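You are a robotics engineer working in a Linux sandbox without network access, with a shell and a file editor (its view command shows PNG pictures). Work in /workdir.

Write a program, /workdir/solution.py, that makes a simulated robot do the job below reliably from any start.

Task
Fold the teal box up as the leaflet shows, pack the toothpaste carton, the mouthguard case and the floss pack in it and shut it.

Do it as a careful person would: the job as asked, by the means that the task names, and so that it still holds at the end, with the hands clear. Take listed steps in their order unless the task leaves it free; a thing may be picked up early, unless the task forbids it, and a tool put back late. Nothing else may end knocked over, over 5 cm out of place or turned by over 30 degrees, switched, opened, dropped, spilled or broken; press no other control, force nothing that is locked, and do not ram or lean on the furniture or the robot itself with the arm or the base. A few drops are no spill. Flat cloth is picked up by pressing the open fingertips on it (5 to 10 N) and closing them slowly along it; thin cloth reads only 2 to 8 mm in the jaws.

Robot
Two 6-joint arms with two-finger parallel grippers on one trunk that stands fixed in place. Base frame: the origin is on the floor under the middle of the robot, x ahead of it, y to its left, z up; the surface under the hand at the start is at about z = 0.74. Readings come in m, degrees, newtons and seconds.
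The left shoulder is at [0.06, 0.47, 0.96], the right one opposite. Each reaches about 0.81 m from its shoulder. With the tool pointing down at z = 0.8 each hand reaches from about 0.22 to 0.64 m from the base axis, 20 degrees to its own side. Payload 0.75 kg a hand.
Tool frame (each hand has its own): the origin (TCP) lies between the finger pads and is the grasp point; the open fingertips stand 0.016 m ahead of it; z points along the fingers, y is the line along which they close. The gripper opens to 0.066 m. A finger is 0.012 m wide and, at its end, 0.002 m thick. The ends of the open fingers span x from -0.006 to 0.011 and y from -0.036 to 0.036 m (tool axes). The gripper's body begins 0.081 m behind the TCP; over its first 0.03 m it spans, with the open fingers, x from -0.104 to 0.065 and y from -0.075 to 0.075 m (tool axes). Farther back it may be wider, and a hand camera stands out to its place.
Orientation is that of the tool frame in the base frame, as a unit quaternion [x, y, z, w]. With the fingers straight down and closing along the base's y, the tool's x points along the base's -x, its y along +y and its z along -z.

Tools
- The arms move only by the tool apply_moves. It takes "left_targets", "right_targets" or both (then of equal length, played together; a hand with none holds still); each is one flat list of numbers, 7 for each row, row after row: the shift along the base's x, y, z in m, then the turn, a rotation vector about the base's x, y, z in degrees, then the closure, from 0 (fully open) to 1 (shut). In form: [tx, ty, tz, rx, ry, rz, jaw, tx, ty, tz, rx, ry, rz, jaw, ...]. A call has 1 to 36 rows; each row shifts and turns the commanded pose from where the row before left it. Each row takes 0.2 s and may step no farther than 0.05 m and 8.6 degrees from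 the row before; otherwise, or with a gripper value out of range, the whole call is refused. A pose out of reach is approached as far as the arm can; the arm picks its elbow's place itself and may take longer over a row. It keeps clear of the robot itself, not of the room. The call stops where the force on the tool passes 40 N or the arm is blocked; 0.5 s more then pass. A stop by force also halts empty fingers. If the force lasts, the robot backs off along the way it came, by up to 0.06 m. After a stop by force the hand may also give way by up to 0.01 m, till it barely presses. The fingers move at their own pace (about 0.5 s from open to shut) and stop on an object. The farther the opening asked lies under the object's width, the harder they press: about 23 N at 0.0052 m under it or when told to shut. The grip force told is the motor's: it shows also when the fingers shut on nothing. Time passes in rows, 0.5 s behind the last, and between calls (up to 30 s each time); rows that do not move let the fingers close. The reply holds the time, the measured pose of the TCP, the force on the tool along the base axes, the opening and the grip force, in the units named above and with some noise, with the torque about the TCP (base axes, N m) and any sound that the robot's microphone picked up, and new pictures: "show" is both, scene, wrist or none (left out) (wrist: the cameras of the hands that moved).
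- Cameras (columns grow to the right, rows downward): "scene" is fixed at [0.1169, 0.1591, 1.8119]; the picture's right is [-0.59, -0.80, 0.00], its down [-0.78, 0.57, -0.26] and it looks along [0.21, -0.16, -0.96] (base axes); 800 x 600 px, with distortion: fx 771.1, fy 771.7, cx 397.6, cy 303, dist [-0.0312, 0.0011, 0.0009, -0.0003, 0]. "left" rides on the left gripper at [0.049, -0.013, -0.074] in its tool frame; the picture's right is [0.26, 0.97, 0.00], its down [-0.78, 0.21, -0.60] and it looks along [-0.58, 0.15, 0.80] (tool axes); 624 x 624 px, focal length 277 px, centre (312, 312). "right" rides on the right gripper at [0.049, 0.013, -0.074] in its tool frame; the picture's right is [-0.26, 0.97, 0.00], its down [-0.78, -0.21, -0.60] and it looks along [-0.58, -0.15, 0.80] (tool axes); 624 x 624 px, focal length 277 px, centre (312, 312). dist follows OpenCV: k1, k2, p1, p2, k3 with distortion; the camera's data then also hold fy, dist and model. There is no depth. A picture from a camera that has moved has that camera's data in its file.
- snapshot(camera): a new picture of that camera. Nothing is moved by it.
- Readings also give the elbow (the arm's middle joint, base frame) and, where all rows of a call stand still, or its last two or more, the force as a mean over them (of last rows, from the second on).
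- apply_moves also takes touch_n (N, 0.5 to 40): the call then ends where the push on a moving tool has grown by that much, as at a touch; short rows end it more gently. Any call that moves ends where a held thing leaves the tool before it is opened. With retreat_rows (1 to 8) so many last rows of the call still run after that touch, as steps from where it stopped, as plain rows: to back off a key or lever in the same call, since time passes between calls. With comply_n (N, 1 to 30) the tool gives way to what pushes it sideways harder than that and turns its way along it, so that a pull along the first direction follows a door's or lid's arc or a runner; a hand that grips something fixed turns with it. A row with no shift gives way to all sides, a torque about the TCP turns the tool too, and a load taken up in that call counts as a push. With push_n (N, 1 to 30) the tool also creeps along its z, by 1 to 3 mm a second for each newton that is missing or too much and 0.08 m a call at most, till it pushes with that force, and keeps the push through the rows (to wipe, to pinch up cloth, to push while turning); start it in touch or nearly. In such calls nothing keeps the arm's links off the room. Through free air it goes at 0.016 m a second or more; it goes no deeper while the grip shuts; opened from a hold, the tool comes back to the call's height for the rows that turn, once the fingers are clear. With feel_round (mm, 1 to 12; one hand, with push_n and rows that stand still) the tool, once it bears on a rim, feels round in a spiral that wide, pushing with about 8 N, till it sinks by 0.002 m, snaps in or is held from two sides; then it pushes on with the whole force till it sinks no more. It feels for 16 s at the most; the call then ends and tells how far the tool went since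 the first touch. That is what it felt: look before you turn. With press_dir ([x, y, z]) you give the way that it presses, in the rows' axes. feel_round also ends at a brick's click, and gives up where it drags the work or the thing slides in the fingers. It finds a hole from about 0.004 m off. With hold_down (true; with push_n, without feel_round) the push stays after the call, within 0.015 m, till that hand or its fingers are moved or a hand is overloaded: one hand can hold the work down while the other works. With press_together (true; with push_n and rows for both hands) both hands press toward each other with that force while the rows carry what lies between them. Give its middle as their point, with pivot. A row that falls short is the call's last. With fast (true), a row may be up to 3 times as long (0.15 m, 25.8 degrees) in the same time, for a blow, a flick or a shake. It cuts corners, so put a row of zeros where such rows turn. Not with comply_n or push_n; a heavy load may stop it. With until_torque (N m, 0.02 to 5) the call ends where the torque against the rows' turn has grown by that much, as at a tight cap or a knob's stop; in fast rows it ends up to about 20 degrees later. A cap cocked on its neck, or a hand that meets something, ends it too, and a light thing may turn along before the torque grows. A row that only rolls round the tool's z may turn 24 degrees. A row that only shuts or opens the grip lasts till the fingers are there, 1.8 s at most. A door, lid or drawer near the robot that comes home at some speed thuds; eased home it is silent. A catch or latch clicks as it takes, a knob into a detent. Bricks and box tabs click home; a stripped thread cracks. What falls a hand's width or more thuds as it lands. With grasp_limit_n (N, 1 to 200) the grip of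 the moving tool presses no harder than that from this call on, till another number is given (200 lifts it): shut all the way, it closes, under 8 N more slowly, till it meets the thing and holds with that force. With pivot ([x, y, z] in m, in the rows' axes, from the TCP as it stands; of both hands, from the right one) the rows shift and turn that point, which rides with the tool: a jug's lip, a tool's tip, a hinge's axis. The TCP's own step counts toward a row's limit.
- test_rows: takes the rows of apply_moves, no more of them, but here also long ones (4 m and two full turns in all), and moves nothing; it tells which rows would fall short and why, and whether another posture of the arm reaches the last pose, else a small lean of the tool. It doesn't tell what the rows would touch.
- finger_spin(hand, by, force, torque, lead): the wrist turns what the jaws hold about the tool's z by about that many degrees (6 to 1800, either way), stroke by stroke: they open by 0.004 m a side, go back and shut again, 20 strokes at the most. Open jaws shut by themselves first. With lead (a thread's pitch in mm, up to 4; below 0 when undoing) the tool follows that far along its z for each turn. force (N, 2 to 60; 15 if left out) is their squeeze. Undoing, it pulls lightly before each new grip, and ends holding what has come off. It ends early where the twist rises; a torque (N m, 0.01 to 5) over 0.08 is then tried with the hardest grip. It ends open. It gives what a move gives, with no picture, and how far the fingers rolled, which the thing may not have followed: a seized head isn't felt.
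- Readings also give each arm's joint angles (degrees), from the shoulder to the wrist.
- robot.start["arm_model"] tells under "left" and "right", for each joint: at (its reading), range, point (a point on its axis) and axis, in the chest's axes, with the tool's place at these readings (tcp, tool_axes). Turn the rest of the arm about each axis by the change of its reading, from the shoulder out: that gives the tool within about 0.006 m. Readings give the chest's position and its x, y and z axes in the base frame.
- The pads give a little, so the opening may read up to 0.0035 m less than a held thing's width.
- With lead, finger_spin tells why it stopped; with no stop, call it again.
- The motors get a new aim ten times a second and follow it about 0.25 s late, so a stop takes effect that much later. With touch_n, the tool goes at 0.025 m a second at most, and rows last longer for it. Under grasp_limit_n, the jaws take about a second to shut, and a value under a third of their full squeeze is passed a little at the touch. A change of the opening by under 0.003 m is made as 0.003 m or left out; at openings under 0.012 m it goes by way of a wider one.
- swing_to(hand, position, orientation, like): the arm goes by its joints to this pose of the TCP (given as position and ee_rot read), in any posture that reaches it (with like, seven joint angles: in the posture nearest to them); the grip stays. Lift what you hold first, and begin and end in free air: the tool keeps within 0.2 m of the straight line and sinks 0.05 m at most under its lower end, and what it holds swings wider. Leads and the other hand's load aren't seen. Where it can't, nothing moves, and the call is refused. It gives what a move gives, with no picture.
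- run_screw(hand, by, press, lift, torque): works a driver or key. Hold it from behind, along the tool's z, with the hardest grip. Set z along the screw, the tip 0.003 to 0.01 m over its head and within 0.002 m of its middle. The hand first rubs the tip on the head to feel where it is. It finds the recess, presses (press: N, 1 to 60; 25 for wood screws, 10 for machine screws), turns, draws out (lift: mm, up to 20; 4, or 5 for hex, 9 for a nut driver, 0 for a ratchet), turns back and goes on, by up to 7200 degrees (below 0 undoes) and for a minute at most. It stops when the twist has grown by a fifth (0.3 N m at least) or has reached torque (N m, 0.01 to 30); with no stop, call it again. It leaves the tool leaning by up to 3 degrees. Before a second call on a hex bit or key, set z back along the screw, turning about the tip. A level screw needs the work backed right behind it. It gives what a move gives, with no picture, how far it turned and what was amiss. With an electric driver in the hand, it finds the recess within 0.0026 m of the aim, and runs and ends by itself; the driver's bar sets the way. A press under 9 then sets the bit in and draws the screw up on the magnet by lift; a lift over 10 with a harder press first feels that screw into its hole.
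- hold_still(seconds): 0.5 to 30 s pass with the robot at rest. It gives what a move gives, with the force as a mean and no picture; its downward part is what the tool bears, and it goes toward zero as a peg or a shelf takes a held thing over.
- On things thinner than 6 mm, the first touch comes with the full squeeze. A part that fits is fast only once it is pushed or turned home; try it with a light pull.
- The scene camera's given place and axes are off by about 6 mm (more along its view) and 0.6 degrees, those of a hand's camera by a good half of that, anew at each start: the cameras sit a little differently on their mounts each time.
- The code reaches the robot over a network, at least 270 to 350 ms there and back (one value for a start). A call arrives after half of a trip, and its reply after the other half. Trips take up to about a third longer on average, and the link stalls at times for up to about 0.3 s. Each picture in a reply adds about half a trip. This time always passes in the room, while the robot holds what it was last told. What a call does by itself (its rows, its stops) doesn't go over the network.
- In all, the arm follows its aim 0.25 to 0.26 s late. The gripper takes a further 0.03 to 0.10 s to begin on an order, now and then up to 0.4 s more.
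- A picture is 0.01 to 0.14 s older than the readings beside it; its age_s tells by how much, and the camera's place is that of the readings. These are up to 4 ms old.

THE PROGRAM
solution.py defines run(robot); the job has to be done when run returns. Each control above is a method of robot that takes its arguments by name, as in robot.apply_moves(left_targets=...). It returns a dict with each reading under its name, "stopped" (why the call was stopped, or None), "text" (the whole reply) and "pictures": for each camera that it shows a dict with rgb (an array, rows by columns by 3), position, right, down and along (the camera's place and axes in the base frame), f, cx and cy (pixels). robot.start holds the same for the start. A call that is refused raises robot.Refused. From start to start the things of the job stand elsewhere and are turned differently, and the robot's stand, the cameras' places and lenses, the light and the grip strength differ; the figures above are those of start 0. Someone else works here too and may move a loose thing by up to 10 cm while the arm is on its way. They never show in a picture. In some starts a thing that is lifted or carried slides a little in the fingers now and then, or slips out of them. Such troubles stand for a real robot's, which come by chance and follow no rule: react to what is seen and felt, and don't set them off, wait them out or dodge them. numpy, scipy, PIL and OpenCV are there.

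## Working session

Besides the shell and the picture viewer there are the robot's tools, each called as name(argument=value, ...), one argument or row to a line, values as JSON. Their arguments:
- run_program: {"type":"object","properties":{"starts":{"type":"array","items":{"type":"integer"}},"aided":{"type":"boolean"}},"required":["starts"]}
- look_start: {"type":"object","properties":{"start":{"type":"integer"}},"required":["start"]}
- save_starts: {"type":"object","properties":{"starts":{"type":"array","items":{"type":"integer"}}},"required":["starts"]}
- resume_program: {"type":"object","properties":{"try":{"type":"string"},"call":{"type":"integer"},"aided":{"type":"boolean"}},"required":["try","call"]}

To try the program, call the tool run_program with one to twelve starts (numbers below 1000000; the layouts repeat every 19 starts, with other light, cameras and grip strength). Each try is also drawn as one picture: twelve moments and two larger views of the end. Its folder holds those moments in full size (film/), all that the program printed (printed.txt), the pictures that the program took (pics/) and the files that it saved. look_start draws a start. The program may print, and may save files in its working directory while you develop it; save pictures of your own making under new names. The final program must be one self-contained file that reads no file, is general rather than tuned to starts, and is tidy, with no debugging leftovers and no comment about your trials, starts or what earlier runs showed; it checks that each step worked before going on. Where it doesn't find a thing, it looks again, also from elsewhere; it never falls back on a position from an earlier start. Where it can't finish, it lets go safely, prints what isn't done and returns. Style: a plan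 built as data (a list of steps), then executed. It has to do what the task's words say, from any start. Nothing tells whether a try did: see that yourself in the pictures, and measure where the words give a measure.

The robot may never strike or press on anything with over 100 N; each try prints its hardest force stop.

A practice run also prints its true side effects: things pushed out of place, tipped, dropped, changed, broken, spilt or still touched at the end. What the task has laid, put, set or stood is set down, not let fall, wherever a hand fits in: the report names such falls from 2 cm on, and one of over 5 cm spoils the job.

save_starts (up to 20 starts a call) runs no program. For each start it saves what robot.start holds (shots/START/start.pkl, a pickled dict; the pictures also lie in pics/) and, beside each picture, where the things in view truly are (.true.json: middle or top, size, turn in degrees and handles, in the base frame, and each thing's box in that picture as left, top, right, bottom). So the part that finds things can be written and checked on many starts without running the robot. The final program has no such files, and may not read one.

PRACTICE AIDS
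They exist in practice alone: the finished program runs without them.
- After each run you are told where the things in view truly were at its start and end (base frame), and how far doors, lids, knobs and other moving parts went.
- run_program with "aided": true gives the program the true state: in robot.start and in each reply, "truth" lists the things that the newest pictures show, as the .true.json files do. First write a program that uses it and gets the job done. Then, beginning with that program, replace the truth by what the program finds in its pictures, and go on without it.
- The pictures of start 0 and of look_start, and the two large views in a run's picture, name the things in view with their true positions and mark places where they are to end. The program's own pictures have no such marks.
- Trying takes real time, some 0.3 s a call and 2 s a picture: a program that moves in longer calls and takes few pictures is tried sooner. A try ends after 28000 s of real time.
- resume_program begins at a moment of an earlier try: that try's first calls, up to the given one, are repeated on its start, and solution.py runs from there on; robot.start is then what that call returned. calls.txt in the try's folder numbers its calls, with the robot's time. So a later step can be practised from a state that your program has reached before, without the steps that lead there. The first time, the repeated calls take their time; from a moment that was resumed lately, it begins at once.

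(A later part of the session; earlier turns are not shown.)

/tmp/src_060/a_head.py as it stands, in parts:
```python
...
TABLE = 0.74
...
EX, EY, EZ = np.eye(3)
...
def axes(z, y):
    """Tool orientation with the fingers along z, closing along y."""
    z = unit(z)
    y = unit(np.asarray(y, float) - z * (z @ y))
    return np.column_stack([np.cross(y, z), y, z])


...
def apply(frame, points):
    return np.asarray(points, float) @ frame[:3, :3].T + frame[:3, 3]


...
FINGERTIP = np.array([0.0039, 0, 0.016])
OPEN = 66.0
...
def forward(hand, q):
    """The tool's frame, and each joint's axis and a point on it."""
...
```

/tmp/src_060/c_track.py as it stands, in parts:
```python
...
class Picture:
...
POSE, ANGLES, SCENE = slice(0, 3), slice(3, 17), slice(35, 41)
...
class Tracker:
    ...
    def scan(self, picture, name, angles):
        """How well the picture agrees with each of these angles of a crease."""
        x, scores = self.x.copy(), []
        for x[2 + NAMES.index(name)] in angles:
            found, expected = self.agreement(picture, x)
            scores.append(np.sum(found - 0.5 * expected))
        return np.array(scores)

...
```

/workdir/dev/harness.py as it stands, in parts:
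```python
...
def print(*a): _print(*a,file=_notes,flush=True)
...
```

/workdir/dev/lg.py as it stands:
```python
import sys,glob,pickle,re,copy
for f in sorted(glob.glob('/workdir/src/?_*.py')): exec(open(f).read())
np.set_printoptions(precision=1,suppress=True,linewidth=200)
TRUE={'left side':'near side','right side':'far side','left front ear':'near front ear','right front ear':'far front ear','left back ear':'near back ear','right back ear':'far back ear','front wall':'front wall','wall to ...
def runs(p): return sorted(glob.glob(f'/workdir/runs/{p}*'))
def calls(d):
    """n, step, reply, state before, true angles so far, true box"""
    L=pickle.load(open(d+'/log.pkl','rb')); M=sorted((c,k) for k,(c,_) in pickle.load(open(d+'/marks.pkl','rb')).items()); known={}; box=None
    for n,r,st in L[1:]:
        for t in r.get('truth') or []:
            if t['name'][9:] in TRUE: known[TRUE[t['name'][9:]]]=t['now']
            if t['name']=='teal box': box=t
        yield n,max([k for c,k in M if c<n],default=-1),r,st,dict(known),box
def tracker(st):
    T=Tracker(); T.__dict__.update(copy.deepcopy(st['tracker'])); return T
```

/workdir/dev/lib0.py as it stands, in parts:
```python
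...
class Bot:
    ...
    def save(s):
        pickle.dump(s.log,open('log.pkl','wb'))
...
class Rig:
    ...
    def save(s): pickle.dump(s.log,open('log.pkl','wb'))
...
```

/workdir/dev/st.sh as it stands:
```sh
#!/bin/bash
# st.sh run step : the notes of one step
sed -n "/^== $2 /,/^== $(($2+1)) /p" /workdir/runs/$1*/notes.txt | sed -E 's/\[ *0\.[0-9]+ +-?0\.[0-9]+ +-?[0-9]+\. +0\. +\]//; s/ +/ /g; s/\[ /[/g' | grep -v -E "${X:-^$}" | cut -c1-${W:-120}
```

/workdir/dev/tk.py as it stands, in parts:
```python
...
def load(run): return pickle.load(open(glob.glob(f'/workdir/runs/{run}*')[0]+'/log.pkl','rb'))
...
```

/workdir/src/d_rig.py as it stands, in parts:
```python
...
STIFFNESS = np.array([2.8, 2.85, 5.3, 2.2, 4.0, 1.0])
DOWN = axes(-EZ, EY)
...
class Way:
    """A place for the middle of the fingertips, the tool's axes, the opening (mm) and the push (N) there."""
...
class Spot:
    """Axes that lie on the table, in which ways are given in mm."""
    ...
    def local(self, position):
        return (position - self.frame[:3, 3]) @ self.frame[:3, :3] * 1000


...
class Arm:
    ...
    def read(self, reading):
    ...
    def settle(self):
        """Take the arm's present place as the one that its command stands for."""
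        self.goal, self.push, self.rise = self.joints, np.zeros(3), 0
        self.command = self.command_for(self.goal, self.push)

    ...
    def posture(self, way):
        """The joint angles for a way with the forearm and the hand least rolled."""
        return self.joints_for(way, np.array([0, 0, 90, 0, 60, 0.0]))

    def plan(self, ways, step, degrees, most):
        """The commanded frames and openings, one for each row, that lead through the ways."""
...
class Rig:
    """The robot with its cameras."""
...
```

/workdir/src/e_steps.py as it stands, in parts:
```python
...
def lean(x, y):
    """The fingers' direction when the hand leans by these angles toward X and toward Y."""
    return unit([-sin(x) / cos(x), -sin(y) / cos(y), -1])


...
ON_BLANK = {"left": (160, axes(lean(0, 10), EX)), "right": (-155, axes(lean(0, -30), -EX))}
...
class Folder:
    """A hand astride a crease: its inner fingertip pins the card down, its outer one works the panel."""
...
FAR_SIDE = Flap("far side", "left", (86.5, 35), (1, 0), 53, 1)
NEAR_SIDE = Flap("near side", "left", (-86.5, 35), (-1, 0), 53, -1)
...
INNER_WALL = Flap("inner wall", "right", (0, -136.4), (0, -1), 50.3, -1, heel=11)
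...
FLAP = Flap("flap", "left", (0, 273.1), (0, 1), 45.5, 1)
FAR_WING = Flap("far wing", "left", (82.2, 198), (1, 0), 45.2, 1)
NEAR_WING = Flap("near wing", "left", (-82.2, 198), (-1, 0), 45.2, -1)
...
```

```bash
cd /workdir && cat > /tmp/fric.py <<'EOF'
import sys,glob,pickle
for f in sorted(glob.glob('/workdir/src/?_*.py')): exec(open(f).read())
st=pickle.load(open('/workdir/shots/0/start.pkl','rb'))
class R: start=st
rig=Rig(R())
def reads(arm):
    tool, joint_axes, points = forward(arm.hand, arm.goal)
    slopes = np.hstack([np.cross(joint_axes, tool[:3, 3] - points), joint_axes])
    fr=np.linalg.lstsq(slopes, STIFFNESS * arm.slack, rcond=0.02)[0][:3]
    return np.linalg.norm(fr+arm.push)
def job(flap,place,over):
    rig.tracker.x[POSE]=place; F=Folder(rig,flap); arm=F.arm
    arm.joints=arm.posture(F.way(8,-5,60,up=30)); arm.slack=np.zeros(6); arm.settle(); out=[]
    def go(*ways):
        w=0
        for way in ways:
            arm.plan([way],6,3,1e9); w=max(w,reads(arm))
        return w
    wide=F.wide; behind=wide-flap.width; low, level = -np.degrees(5.5 / wide), -np.degrees(2.1 / wide); clear=behind-5
    go(F.way(clear, low, OPEN, up=5), F.way(clear, low, wide, up=3), F.way(clear, low, wide),F.way(clear, low, wide, 4), F.way(behind + 4, low, wide, 4),F.way(behind + 2, level, wide, 4))
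    out.append(go(F.way(behind + 2, level, wide, 20)))
    out.append(go(*[F.way(behind + 5 + t / 8, t, wide-4, 20 - t / 12) for t in (2,8,11,14,17,24,33)]))
    go(F.way(8,3,OPEN,up=4),F.way(8,3,OPEN,8))
    out.append(go(*[F.way(8,0,g,15) for g in (44,26,7,0,7)],F.way(8,46 if over else 18,7,15)))
    if over:
        go(F.way(8,0,OPEN,up=5),F.way(over,3,OPEN,up=4),F.way(over,3,OPEN,8))
        out.append(go(*[F.way(over,t,g,15) for t,g in ((15, OPEN), (20, 45), (35, 30), (42, 18), (42, 5))]))
    return '/'.join(f'{o:.0f}' for o in out)
if __name__=='__main__':
  for flap,over,xs,ys,yaws in ((FAR_SIDE,28,(0.33,0.345,0.36),(0.09,0.13,0.16),(-8,0,8)),(NEAR_SIDE,28,(0.385,0.405),(0.09,0.13,0.16),(0,8,16)),(INNER_WALL,0,(0.32,0.345,0.37),(-0.06,-0.015,0.02),(0,)),
    (FLAP,0,(0.32,0.345,0.37),(-0.07,-0.04,0.0,0.05),(0,)),(FAR_WING,30,(0.32,0.345),(-0.04,0.0,0.05,0.08),(0,)),(NEAR_WING,30,(0.37,0.385,0.405),(-0.04,0,0.04,0.08),(0,10))):
    print(flap.name,'  y:',ys)
    for yaw in yaws:
        for x in xs: print('  ',x,yaw,*[job(flap,(x,y,yaw),over).ljust(14) for y in ys])
EOF
python3 /tmp/fric.py
```

```text
far side   y: (0.09, 0.13, 0.16)
   0.33 -8 31/29/31/24    28/26/29/25    26/25/28/26   
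   0.345 -8 32/30/33/24    29/27/30/25    27/26/29/26   
   0.36 -8 35/31/34/24    30/28/31/25    28/27/30/26   
   0.33 0 29/28/30/23    27/26/29/24    25/25/28/26   
   0.345 0 30/29/31/23    27/26/29/24    26/25/28/25   
   0.36 0 32/30/33/24    29/27/30/24    27/26/29/25   
   0.33 8 27/27/29/23    26/25/28/24    25/24/28/25   
   0.345 8 29/27/30/23    26/26/29/24    25/25/28/24   
   0.36 8 30/28/31/23    27/26/29/23    26/25/28/24   
near side   y: (0.09, 0.13, 0.16)
   0.385 0 31/31/34/35    31/30/32/32    31/30/30/31   
   0.405 0 31/32/37/38    31/31/33/34    31/30/32/32   
   0.385 8 31/31/33/33    31/30/31/31    31/30/30/30   
   0.405 8 31/32/35/36    31/31/32/32    31/30/31/31   
   0.385 16 31/31/32/32    31/30/30/30    31/30/29/30   
   0.405 16 31/31/33/34    31/31/31/31    31/30/30/30   
inner wall   y: (-0.06, -0.015, 0.02)
   0.32 0 31/30/27       31/32/28       31/35/30      
   0.345 0 31/31/28       31/33/29       31/37/31      
   0.37 0 31/32/28       31/35/30       31/41/32      
flap   y: (-0.07, -0.04, 0.0, 0.05)
   0.32 0 31/30/27       31/30/27       31/31/27       31/31/28      
   0.345 0 31/31/28       31/30/27       31/30/27       31/31/27      
   0.37 0 31/31/28       31/30/27       31/30/27       31/30/27      
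far wing   y: (-0.04, 0.0, 0.05, 0.08)
   0.32 0 26/25/28/24    24/24/28/26    23/23/27/28    23/23/29/29   
   0.345 0 27/26/29/24    26/25/28/26    24/23/27/27    24/23/28/29   
near wing   y: (-0.04, 0, 0.04, 0.08)
   0.37 0 31/30/31/32    31/30/30/30    31/31/29/29    31/31/29/29   
   0.385 0 31/31/32/33    31/30/31/31    31/30/30/30    31/31/29/29   
   0.405 0 31/31/34/35    31/30/32/32    31/30/30/31    31/31/30/30   
   0.37 10 31/30/29/30    31/30/29/29    31/31/28/28    31/31/29/28   
   0.385 10 31/30/30/30    31/30/29/29    31/31/29/29    31/31/28/28   
   0.405 10 31/30/31/31    31/30/30/30    31/30/29/29    31/31/28/29   
```

```bash
cd /workdir && for s in 201 204 206; do grep -h -B3 -A1 "STOP" runs/063_start$s/notes.txt | grep -A2 -B3 "right hand" | cut -c1-200 | head -6; done; cat > /tmp/f8.py <<'EOF'
exec(open('/workdir/dev/lg.py').read())
for d in runs('060'):
    try: C=list(calls(d))
    except Exception as e: continue
    out={}
    for i,(n,s,r,st,kn,box) in enumerate(C):
        if s in (4,5,8,10,11,12) and r['args'][0]=='apply_moves':
            h='right' if s==8 else 'left'
            if h+'_targets' not in r['args'][1]: continue
            a=st['arms'][h]
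            if -a['push'][2]>12:
                F=np.array(r[h+'_contact_force']); out.setdefault(s,[]).append((np.linalg.norm(F),F[2]+a['push'][2]))
    print(d[-3:],' '.join(f"s{s}:{max(v)[0]:.0f}({max(x[1] for x in v):.0f})" for s,v in out.items()))
EOF
python3 /tmp/f8.py
```

```text
  394 measured far front ear 86.0 [ 0.353 -0.015  0.     0.   ]
  395 measured near front ear 87.0 [ 0.353 -0.015  0.     0.   ]
== 8 lift the edge of the front wall call 395 t=None
404 STOP stopped in row 3 (right hand): the force on the tool passed its limit at 40 N (the readings are from after the stop); the commanded pose is now the me
  404 TROUBLE stopped in row 3 (right hand): the force on the tool passed its limit at 40 N (t ['lift_inner_wall', 'stroke', 'go'] [ 0.353 -0.015  0.     0.   ] top=3 inner=2
--
  464 measured far front ear 86.0 [ 0.349 -0.006  0.     0.   ]
  465 measured near front ear 86.0 [ 0.349 -0.006  0.     0.   ]
== 8 lift the edge of the front wall call 465 t=None
474 STOP stopped in row 3 (right hand): the force on the tool passed its limit at 40 N (the readings are from after the stop); the commanded pose is now the me
  474 TROUBLE stopped in row 3 (right hand): the force on the tool passed its limit at 40 N (t ['lift_inner_wall', 'stroke', 'go'] [ 0.349 -0.005  0.     0.   ] top=3 inner=2
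--
  398 measured far front ear 86.0 [ 0.351 -0.017  0.     0.   ]
  399 measured near front ear 87.0 [ 0.351 -0.017  0.     0.   ]
== 8 lift the edge of the front wall call 399 t=None
408 STOP stopped in row 3 (right hand): the force on the tool passed its limit at 40 N (the readings are from after the stop); the commanded pose is now the me
  408 TROUBLE stopped in row 3 (right hand): the force on the tool passed its limit at 40 N (t ['lift_inner_wall', 'stroke', 'go'] [ 0.351 -0.016  0.     0.   ] inner=4
429 STOP stopped in row 3 (right hand): the held thing left the tool; the commanded pose is now the measured one
114 s4:33(18) s5:34(12) s8:38(14)
115 s4:34(13) s5:39(16) s8:35(13)
116 s4:33(13) s5:37(15) s8:37(13)
117 s4:32(15) s5:38(16) s8:37(13)
118 s4:28(12) s5:39(16) s8:38(13)
119 s4:31(12) s5:37(17) s8:37(11) s10:34(15) s11:35(15) s12:38(16)
120 s4:34(14) s5:36(14) s8:32(10)
121 s4:32(13) s5:39(16) s8:37(12)
122 s4:36(14) s5:38(16)
123 s4:29(13) s5:38(16) s8:36(11) s10:36(15) s11:32(16) s12:39(16)
124 s4:36(14) s5:38(14) s8:37(13)
131 s4:33(18) s5:37(15) s8:36(11)
```

```bash
cd /workdir && cat > /tmp/f9.py <<'EOF'
exec(open('/workdir/dev/lg.py').read())
def model(h,a):
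    tool, joint_axes, points = forward(h, a['goal'])
    slopes = np.hstack([np.cross(joint_axes, tool[:3, 3] - points), joint_axes])
    return np.linalg.lstsq(slopes, STIFFNESS * a['slack'], rcond=0.02)[0][:3]+a['push']
R={}
for d in runs('060'):
    try: C=list(calls(d))
    except Exception as e: continue
    last=None
    for i,(n,s,r,st,kn,box) in enumerate(C):
        if s in (4,5,8,10,11,12) and r['args'][0]=='apply_moves':
            h='right' if s==8 else 'left'
            if h+'_targets' not in r['args'][1] or r['stopped']: continue
            a=st['arms'][h]; F=-np.array(r[h+'_contact_force']); m=model(h,a)
            if -a['push'][2]>12 and last is not None and np.linalg.norm(F)>28:
                R.setdefault((s,last[1]>12),[]).append((np.linalg.norm(F)-np.linalg.norm(m),np.linalg.norm(F)-np.linalg.norm(m+last[0])))
            last=(F-m,-a['push'][2]) if -a['push'][2]>3 else None
for k,v in sorted(R.items()):
    v=np.array(v); print(k,len(v),'model',np.percentile(v[:,0],[5,50,95,100]),'offset',np.percentile(v[:,1],[5,50,95,100]))
EOF
python3 /tmp/f9.py
```

```text
(4, np.False_) 14 model [-1.1  0.6  4.3  5.6] offset [-11.3  -5.1  -0.9  -0.6]
(4, np.True_) 31 model [ 2.7  5.2  9.1 11.6] offset [-6.7 -1.   3.7 10.1]
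(5, np.False_) 31 model [-0.8  2.5  6.   6.9] offset [-0.9  1.3  3.8  6.7]
(5, np.True_) 280 model [-0.6  3.6  9.  11.9] offset [-3.6  1.1 12.8 19.2]
(8, np.False_) 13 model [-1.1  2.1  4.1  4.3] offset [-0.1  2.5  4.5  5. ]
(8, np.True_) 170 model [-2.2  1.8  6.2  7.9] offset [-3.  -0.   5.8  9.5]
(10, np.False_) 1 model [2.5 2.5 2.5 2.5] offset [4.3 4.3 4.3 4.3]
(10, np.True_) 17 model [-1.8  2.1  8.9  9.5] offset [-2.6  1.  11.  11.9]
(11, np.False_) 2 model [2.4 3.1 3.9 3.9] offset [-8.1 -4.7 -1.3 -0.9]
(11, np.True_) 7 model [2.1 4.8 6.6 6.7] offset [-10.6  -3.6   4.2   4.6]
(12, np.False_) 6 model [0.7 2.7 6.5 6.5] offset [-0.9  1.6  6.3  7.2]
(12, np.True_) 45 model [ 0.7  4.9 10.2 10.9] offset [-2.9  1.  11.5 14.1]
```

```bash
cd /workdir && for s in 201 204 206 205 202; do echo "# $s"; X="see|rest|==|STOP" W=110 dev/st.sh 063_start$s 8 | head -5; done; echo; X="see" W=150 dev/st.sh 063_start216 5 | tail -22 | head -16
```

```text
# 201
 404 TROUBLE stopped in row 3 (right hand): the force on the tool passed its limit at 40 N (t ['lift_inner_wal
 425 w 57.2 P18 2:57/7 8:57/6 11:57/6 14:57/6 17:56/5 24:56/8 33:44/0 fs=86 ffe=92 top=0 inner=5
 441 w 60.1 P17 2:60/7 8:60/6 11:59/5 14:59/8 17:59/8 24:58/5 33:43/0 ffe=90 inner=9
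 458 w 60.5 P17 2:60/7 8:60/6 11:60/5 14:59/8 17:59/7 24:58/5 33:32/0 inner=12
# 204
 474 TROUBLE stopped in row 3 (right hand): the force on the tool passed its limit at 40 N (t ['lift_inner_wal
 496 w 56.1 P18 2:56/5 8:56/8 11:55/8 14:55/7 17:55/7 24:55/6 33:53/5 42:41/0 fs=87 top=-0 inner=6
 512 w 60.5 P17 2:60/6 8:60/6 11:60/5 14:59/8 17:59/7 24:59/6 33:40/0 inner=8
 528 w 59.6 P17 2:59/6 8:59/5 11:59/8 14:59/7 17:58/7 24:58/5 33:48/0 inner=9
# 206
 408 TROUBLE stopped in row 3 (right hand): the force on the tool passed its limit at 40 N (t ['lift_inner_wal
 431 w 55.3 P19 2:55/7 8:55/7 11:55/6 14:55/7 17:55/6 24:54/7 33:54/8 42:40/0 inner=10
 448 w 58.7 P17 2:58/8 8:58/7 11:58/7 14:58/7 17:57/7 24:56/8 33:52/6 42:47/6 fs=86 top=11 inner=43
# 205
 493 w 56.2 P20 2:56/8 8:56/7 11:56/8 14:56/8 17:55/6 24:55/6 33:55/8 42:52/6 ffe=100 top=13 inner=34
 510 w 58.5 P17 2:58/9 8:58/6 11:57/6 14:57/5 17:57/9 24:56/5 33:50/9 42:45/5 fs=85 ffe=83 top=11 inner=49
# 202
 378 w 55.0 P20 2:55/8 8:55/7 11:55/8 14:55/6 17:55/8 24:54/6 33:54/5 42:41/0 ffe=98 inner=9
 395 w 58.5 P17 2:58/8 8:58/7 11:58/6 14:58/5 17:57/9 24:57/7 33:55/6 42:36/0 ffe=84 inner=16

== 5 fold the near side up call 245 t=None
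 270 w 61.6 P20 2:61/8 8:61/7 11:61/6 14:60/8 17:60/7 24:60/7 33:58/6 42:54/6 ns=21
 274 rest 24 
 287 w 57.7 P17 2:57/8 8:56/6 11:56/7 14:55/8 17:55/7 24:54/6 33:49/7 42:44/6 ns=68
289 STOP stopped in row 3 (left hand): the held thing left the tool; the commanded pose is now the measured one
 292 rest 37 ns=34
 292 crept 
 319 sweep 46/4 28/4 10/9 10/8 10/9 6/0 ns=129
 321 dropped ns=126
322 STOP stopped in row 2 (left hand): the force on the tool passed its limit at 40 N (the readings are from after the stop); the commanded pose is no
 322 TROUBLE stopped in row 2 (left hand): the force on the tool passed its limit at 40 N (th ['fold_up', 'stand_up', 'sweep'] 
 327 TROUBLE the box is not in sight ['find_box'] [0.196 0.159 -2. 50. ] ns=86 back=-2
 328 TROUBLE the box is not in sight ['find_box'] [0.196 0.159 -2. 50. ]
 329 TROUBLE the box is not in sight ['find_box'] [0.196 0.159 -2. 50. ]
 330 TROUBLE the box is not in sight ['find_box'] [0.196 0.16 -2. 50. ]
 331 TROUBLE the box is not in sight ['find_box'] [0.196 0.16 -2. 50. ]
```

```bash
cd /workdir && sed -n 320,328p runs/063_start216/calls.txt | cut -c1-260; ls runs/063_start216 runs/063_start216/film; ls runs/063_start216/pics | tail -12
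```

```text
320 590.4 s hold_still
321 593.1 s apply_moves
322 594.5 s apply_moves
323 595.6 s apply_moves
324 597.0 s apply_moves
325 599.8 s apply_moves
326 602.8 s apply_moves
327 603.1 s snapshot
328 604.5 s snapshot
runs/063_start216:
calls.txt
film
film.png
marks.pkl
notes.txt
pics
printed.txt
solution.py

runs/063_start216/film:
00_0s.png
01_26s.png
02_59s.png
03_125s.png
04_193s.png
05_257s.png
06_334s.png
07_386s.png
08_452s.png
09_543s.png
10_604s.png
11_609s.png
340_left.json
340_left.png
362_scene.json
362_scene.png
363_scene.json
363_scene.png
364_scene.json
364_scene.png
365_scene.json
365_scene.png
366_scene.json
366_scene.png
```

```bash
cd /workdir && cat runs/063_start216/printed.txt | tail -20 | cut -c1-250; python3 -c "
from PIL import Image
im=Image.open('runs/063_start216/film/11_609s.png'); print(im.size); im.resize((640,640*im.size[1]//im.size[0])).save('v/a.png')"
```

```text
Traceback (most recent call last):
  File "solution.py", line 1791, in run
    pickle.dump(rig.marks,open('marks.pkl','wb')); pickle.dump(rig.log,open('log.pkl','wb'))
    ~~~~~~~~~~~^^^^^^^^^^^^^^^^^^^^^^^^^^^^^^^^^^
_pickle.PicklingError: Can't pickle <class '<run_path>.Way'>: import of module '<run_path>' failed
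(640, 400)
```

View /workdir/v/a.png

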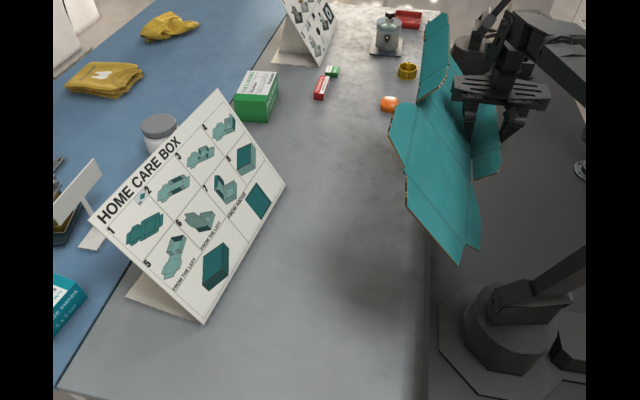

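```bash
cd /workdir && W=110 dev/st.sh 063_start210 2 | head -24; W=110 dev/st.sh 063_start216 2 | head -16; W=130 dev/st.sh 063_start203 4 | head -8;  W=130 dev/st.sh 063_start232 4 | head -12
```

```text
== 2 clear the mouthguard case away call 22 t=None
 24 scene mouth [0.342 -0.138 148.7 ] d [4. 1.] 0
 24 free 2 
 26 right mouth [0.342 -0.141 148.7 ] d [4. -2.] 0
 28 right mouth [0.342 -0.14 150.8 ] d [4. -1.] 2
 28 grasp mouthguard case (0, 0) 180 [0.42 -0.44 0. ] 
 30 see right 0.70 d[6.1 -1.8 -0.3]
 30 right mouth [0.343 -0.14 149.4 ] d [5. -1.] 0
 32 see right 0.33 d[6.1 -1.8 -0.3]
 32 right mouth [0.343 -0.139 330.8 ] d [5. 0.] 2
 32 TROUBLE the mouthguard case has moved ['set_aside', 'carry'] 
 38 scene mouth [0.343 -0.138 327.8 ] d [5. 1.] -1
 38 free 2 
 40 right mouth [0.343 -0.14 329. ] d [5. -1.] 0
 42 right mouth [0.343 -0.14 329.7 ] d [5. -1.] 1
 42 grasp mouthguard case (0, 0) 0 [0.42 -0.44 0. ] 
 44 see right 0.68 d[6.1 -1.5 -0.3]
 44 right mouth [0.343 -0.14 328.3 ] d [5. -1.] -1
 46 see right 0.33 d[6.1 -1.5 -0.3]
 46 right mouth [0.343 -0.14 510.6 ] d [5. -1.] 2
 46 TROUBLE the mouthguard case has moved ['set_aside', 'carry'] 
 52 scene mouth [0.343 -0.138 510.6 ] d [5. 1.] 2
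 52 free 2 
 54 right mouth [0.343 -0.139 688.3 ] d [5. -0.] -1
== 2 clear the mouthguard case away call 22 t=None
 24 scene mouth [0.414 -0.147 51.4 ] d [-2. 3.] -5
 24 free 2 
 26 see right 0.07 d[-3.5 -1.8 -0.3]
 26 right mouth [0.413 -0.149 236.7 ] d [-3. 1.] 1
 28 see right 0.00 d[-3.5 -1.8 -0.3]
 28 right mouth [0.413 -0.148 238.1 ] d [-3. 2.] 2
 28 grasp mouthguard case (0, 0) 180 [0.42 -0.44 0. ] 
 30 see right 0.00 d[-3.5 -1.8 -0.3]
 30 right mouth [0.463 -0.18 242.5 ] d [-5. 1.] 4
 30 TROUBLE the mouthguard case has moved ['set_aside', 'carry'] 
 36 scene mouth [0.469 -0.181 233.5 ] d [-3. 2.] -4
 36 free 2 
 38 see right 0.00 d[-3.4 -1.6 -0.3]
 38 right mouth [0.469 -0.182 418.1 ] d [-3. 1.] 0
 40 see right 0.00 d[-3.4 -1.6 -0.3]
== 4 fold the far side up call 70 t=None
 72 see left 0.84 d[-1.1 4.4 0.3]
74 STOP stopped in row 3 (left hand): the force on the tool passed its limit at 54 N (the readings are from after the stop); the c
 74 TROUBLE stopped in row 3 (left hand): the force on the tool passed its limit at 54 N (th ['slide_box', 'press', 'move'] 
86 STOP stopped in row 3 (left hand): the force on the tool passed its limit at 44 N (the readings are from after the stop); the c
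 86 TROUBLE stopped in row 3 (left hand): the force on the tool passed its limit at 44 N (th ['slide_box', 'press', 'move'] 
 115 w 65.5 P20 2:66/8 8:65/7 11:65/6 14:44/0 
 119 rest 3 
== 4 fold the far side up call 58 t=None
 90 TROUBLE the box does not slide to its place ['slide_box'] 
 129 w 65.5 P20 2:65/7 8:65/7 11:64/6 14:64/8 17:49/0 fs=5
 133 rest 5 
 144 w 65.5 P17 2:65/7 8:64/5 11:64/8 14:64/8 17:64/6 24:42/0 fs=13
 148 rest 11 
 148 crept 
 173 w 65.0 P17 2:64/6 8:64/8 11:63/6 14:62/5 17:60/6 24:51/2 fs=39
 176 see scene 1.00 d[3.4 1.7 -0.2] fs=19(13)
 177 rest 13 fs=19
 177 crept 
 202 w 65.5 P17 2:65/7 8:64/7 11:63/6 14:62/6 17:60/6 24:49/2 fs=39
```

```bash
cd /workdir && grep -h "STOP" runs/063_start203/notes.txt | head -2 | cut -c1-400; W=110 dev/st.sh 063_start216 2 | sed -n 17,24p; cat > /tmp/f10.py <<'EOF'
exec(open('/tmp/fric.py').read().split("if __name__")[0])
for pose in ((0.323,0.225,20),(0.35,0.2,-20),(0.3,0.225,0),(0.266,0.2,6)):
  start=Spot(*pose)
  for hand,(y,tool) in ON_BLANK.items():
    p=(np.clip(1000 * (0.3 - start((0, y, 0), DOWN).position[0]), 0, 55), y); arm=rig.arms[hand]
    w=lambda h,pr=0: Way(start((*p,h),DOWN).position,tool,0,-pr*EZ)
    arm.joints=arm.posture(w(65)); arm.slack=np.zeros(6); arm.settle(); arm.plan([w(12),w(4,6)],4,3,1e9)
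    print(pose,hand,w(0).position,arm.goal.round(),round(reads(arm)))
EOF
python3 /tmp/f10.py
```

```text
74 STOP stopped in row 3 (left hand): the force on the tool passed its limit at 54 N (the readings are from after the stop); the commanded pose is now the mea
86 STOP stopped in row 3 (left hand): the force on the tool passed its limit at 44 N (the readings are from after the stop); the commanded pose is now the mea
 40 right mouth [0.469 -0.182 598.1 ] d [-3. 1.] 0
 40 grasp mouthguard case (0, 0) 0 [0.42 -0.44 0. ] 
41 REACH row 21 (row 21: joint 6 at its end (1 is at the shoulder); short by 0.002 m and 6.0 degrees)
 42 see right 0.00 d[-3.4 -1.6 -0.3]
 42 right mouth [0.47 -0.181 598.8 ] d [-2. 2.] 1
43 REACH row 1 (row 1: joint 6 at its end (1 is at the shoulder); short by 0.01 m and 7.0 degrees)
 43 TROUBLE a place is out of reach ['set_aside', 'carry', 'move'] 
 49 scene mouth [0.469 -0.181 589.8 ] d [-3. 2.] -8
(0.323, 0.225, 20) left [0.29808686 0.3862008  0.74      ] [-12.  14. 144. -27.  22. 103.] 23
(0.323, 0.225, 20) right [0.37601312 0.07934764 0.74      ] [ 55.  56.  62.  27.  39. -53.] 26
(0.35, 0.2, -20) left [0.40472322 0.35035082 0.74      ] [-14.  26. 119. -18.  34.  91.] 17
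(0.35, 0.2, -20) right [0.29981829 0.0533171  0.74      ] [ 60.  45.  85.  34.  27. -57.] 22
(0.3, 0.225, 0) left [0.3   0.385 0.74 ] [-12.  15. 143. -27.  22. 103.] 23
(0.3, 0.225, 0) right [0.3  0.07 0.74] [ 61.  48.  81.  31.  28. -53.] 22
(0.266, 0.2, 6) left [0.29972213 0.36442566 0.74      ] [-17.  15. 142. -27.  22.  98.] 23
(0.266, 0.2, 6) right [0.2999025  0.04770951 0.74      ] [ 60.  45.  87.  35.  26. -59.] 21
```

```bash
cd /workdir && cat > /tmp/f11.py <<'EOF'
exec(open('/tmp/fric.py').read().split("if __name__")[0])
for ly,L in ((160,(0,10)),(160,(12,10)),(160,(15,5)),(160,(20,0))):
  out=[]
  for pose in ((0.323,0.225,20),(0.35,0.25,0),(0.378,0.224,-20),(0.3,0.05,7),(0.266,0.2,6),(0.405,0.16,10),(0.345,-0.015,0),(0.355,0.045,0)):
    start=Spot(*pose); hand='left'; y=ly; tool=axes(lean(*L),EX)
    p=(np.clip(1000 * (0.3 - start((0, y, 0), DOWN).position[0]), 0, 55), y); arm=rig.arms[hand]
    w=lambda h,pr=0: Way(start((*p,h),DOWN).position,tool,0,-pr*EZ)
    arm.joints=arm.posture(w(65)); arm.slack=np.zeros(6); arm.settle(); arm.plan([w(12),w(4,6)],4,3,1e9)
    out.append(f'{arm.goal[4]:.0f}/{reads(arm):.0f}')
  print(L,*out)
EOF
python3 /tmp/f11.py; grep -n "see\|TROUBLE" runs/063_start232/notes.txt | sed -n 8,14p | cut -c1-120; sed -n 58,92p runs/063_start232/calls.txt | awk '{printf "%s:%s ",$1,substr($4,1,4)}'; python3 - <<'EOF'
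import json,glob
P=[]
for f in sorted(glob.glob('/workdir/shots/*/pics/*scene.true.json')):
    t=json.load(open(f)); t=t if isinstance(t,list) else t.get('things',t)
    for b in t:
        if b['name']=='teal box': P.append((*b['centre'][:2],b['yaw']))
import numpy as np; P=np.array(P); print(len(P),P.min(0),P.max(0))
EOF
```

```text
(0, 10) 22/23 28/20 37/17 26/18 22/23 31/18 35/16 32/17
(12, 10) 38/20 44/18 54/15 41/17 38/19 47/16 49/15 47/15
(15, 5) 42/19 48/17 59/15 47/16 42/19 52/16 57/14 54/15
(20, 0) 49/20 55/18 67/17 57/18 49/19 61/17 67/18 64/17
68:  334 see scene 1.00 d[3.6 1.4 0.6] fs=87(75) ffe=-8(-5) fbe=-8(-5)
76:  393 see scene 1.00 d[ 7.5 -1.7  0.5] ns=55(35)
80:  425 see scene 0.99 d[4.3 1.  0.6] ns=72(75)
83:  438 see scene 0.99 d[4.3 1.5 0.6] ns=83(75) nfe=-2(-5) nbe=-3(-5)
94:  534 see scene 0.99 d[4.9 0.4 0.3] ffe=86(93)
96:  536 see left 0.99 d[4.9 0.4 0.3] nfe=87(2) ffe=86(93)
97:  541 see right 0.92 d[3.9 0.4 0.3] nfe=87(5)
58:snap 59:appl 60:snap 61:appl 62:appl 63:appl 64:appl 65:appl 66:snap 67:appl 68:snap 69:appl 70:appl 71:appl 72:appl 73:appl 74:snap 75:appl 76:snap 77:appl 78:appl 79:appl 80:appl 81:appl 82:snap 83:appl 84:snap 85:appl 86:appl 87:appl 88:appl 89:appl 90:snap 91:snap 92:appl 59 [  0.266   0.05  -32.   ] [ 0.455  0.322 28.   ]
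```

```bash
cd /workdir && cat > /tmp/hs.py <<'EOF'
exec(open('/workdir/dev/lg.py').read())
NM={4:'far side',5:'near side',8:'inner wall',10:'flap',11:'far wing',12:'near wing'}
out={}
for d in runs('060'):
    try: C=list(calls(d))
    except Exception as e: continue
    for i,(n,s,r,st,kn,box) in enumerate(C[:-1]):
        if s in NM and r['args'][0]=='snapshot' and r['args'][1]['camera']!='scene':
            h=r['args'][1]['camera']; a=st['arms'][h]
            if a['width']<40: continue
            T=tracker(C[i+1][3]); z=(apply(T.tool(h),FINGERTIP)[2]-TABLE)*1000
            if z>95: continue
            name=NM[s]; 
            if kn[name]<1 and len(out.get(name,[]))>3 and np.random.rand()<0.7: continue
            p=Picture(h,r['pictures'][h]); ang=np.arange(0,111,3.); sc=T.scan(p,name,ang)
            out.setdefault(name,[]).append((round(kn[name]),round(np.median(ang[sc>sc.max()-3]))))
for k,v in out.items(): print(k,' '.join(f'{a}>{b}' for a,b in sorted(v)))
EOF
python3 /tmp/hs.py
```

```text
far side 0>0 0>0 0>2 16>16 17>14 17>14 17>16 17>16 18>20 20>18 23>18 23>20 25>24 26>21 26>24 26>27 28>26 28>26 28>27 29>27 29>27 29>27 29>27 29>30 30>30 31>28 32>30 32>30 32>34 32>36 33>34 36>36 37>40 42>42 46>45 47>46 62>62 63>63 72>72
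near side 0>3 0>6 0>6 0>6 5>8 30>30 35>36 36>36 36>36 37>36 38>39 38>39 43>42 48>48 70>69 71>72 73>72 77>75 82>75
inner wall 0>0 0>0 0>2 0>2 0>2 1>2 1>2 3>4 7>4 8>2 8>3 9>2 9>2 13>8 13>9
flap 0>2 0>2 29>33 42>45
far wing 0>3 0>4 36>36 48>50
near wing 0>6 0>8 46>48 80>81 82>81 83>84 84>84
```

```bash
cd /workdir && cat > /tmp/es.py <<'EOF'
exec(open('/workdir/dev/lg.py').read())
for d in runs('060'):
    try: C=list(calls(d))
    except Exception as e: continue
    W=[];S=[]
    for i,(n,s,r,st,kn,box) in enumerate(C[:-1]):
        if s in (6,7):
            h='left' if s==6 else 'right'
            if r['args'][0]=='hold_still': W.append(round(r[h+'_grip_width']*1000,1))
            if r['args'][0]=='snapshot' and r['args'][1]['camera']==h and st['arms'][h]['width']>40:
                T=tracker(C[i+1][3]); tip=Spot(*T.x[POSE]).local(apply(T.tool(h),FINGERTIP))
                if tip[2]<100: continue
                name=('far' if tip[0]>0 else 'near')+(' back' if s==6 else ' front')+' ear'
                p=Picture(h,r['pictures'][h]); ang=np.arange(-10,97,2.); sc=T.scan(p,name,ang)
                S.append(f"{kn[name]:.0f}>{np.median(ang[sc>sc.max()-3]):.0f}({sc.max()-np.median(sc):.0f})")
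    print(d[-3:],W,*S)
EOF
python3 /tmp/es.py
```

```text
114 [3.4, 2.5, 2.1, 2.1] -7>-8(28) -1>-1(31) -6>-6(22) -1>-1(30)
115 [2.9, 2.5, 2.1, 2.1] -1>-1(42) -3>-3(26) -1>-1(34) -3>-3(33)
116 [3.0, 2.4, 2.2, 2.2] -1>0(15) -1>-1(32) -1>-1(9) -1>-1(32)
117 [2.5, 2.5, 2.2, 2.2] -5>-6(26) -1>-1(28) 90>92(25) -5>-3(22) -1>-1(32)
118 [2.6, 3.2, 2.2, 2.2] -5>-6(18) -1>-1(31) -5>-2(21) -1>-1(32)
119 [2.6, 2.6, 2.0, 2.3] -2>-2(36) -0>0(34) -2>-2(28) -0>-1(30)
120 [3.6, 2.4, 2.0, 2.2] -3>-3(28) -6>-8(28) -3>-3(35) -6>-6(27)
121 [3.0, 2.3, 2.1, 2.1] -7>-8(29) -1>-1(28) -7>-7(24) -1>0(29)
122 []
123 [3.0, 2.6, 1.9, 1.9] 0>0(28) -4>-3(30) 0>1(32) -4>-3(32)
124 [3.1, 2.7, 2.0, 2.0] 0>1(26) -3>-3(32) 0>31(8) -3>-2(28)
131 [2.8, 2.4, 2.1, 2.4] -1>-1(44) -4>-6(30) -1>-1(41) -4>-3(32)
```

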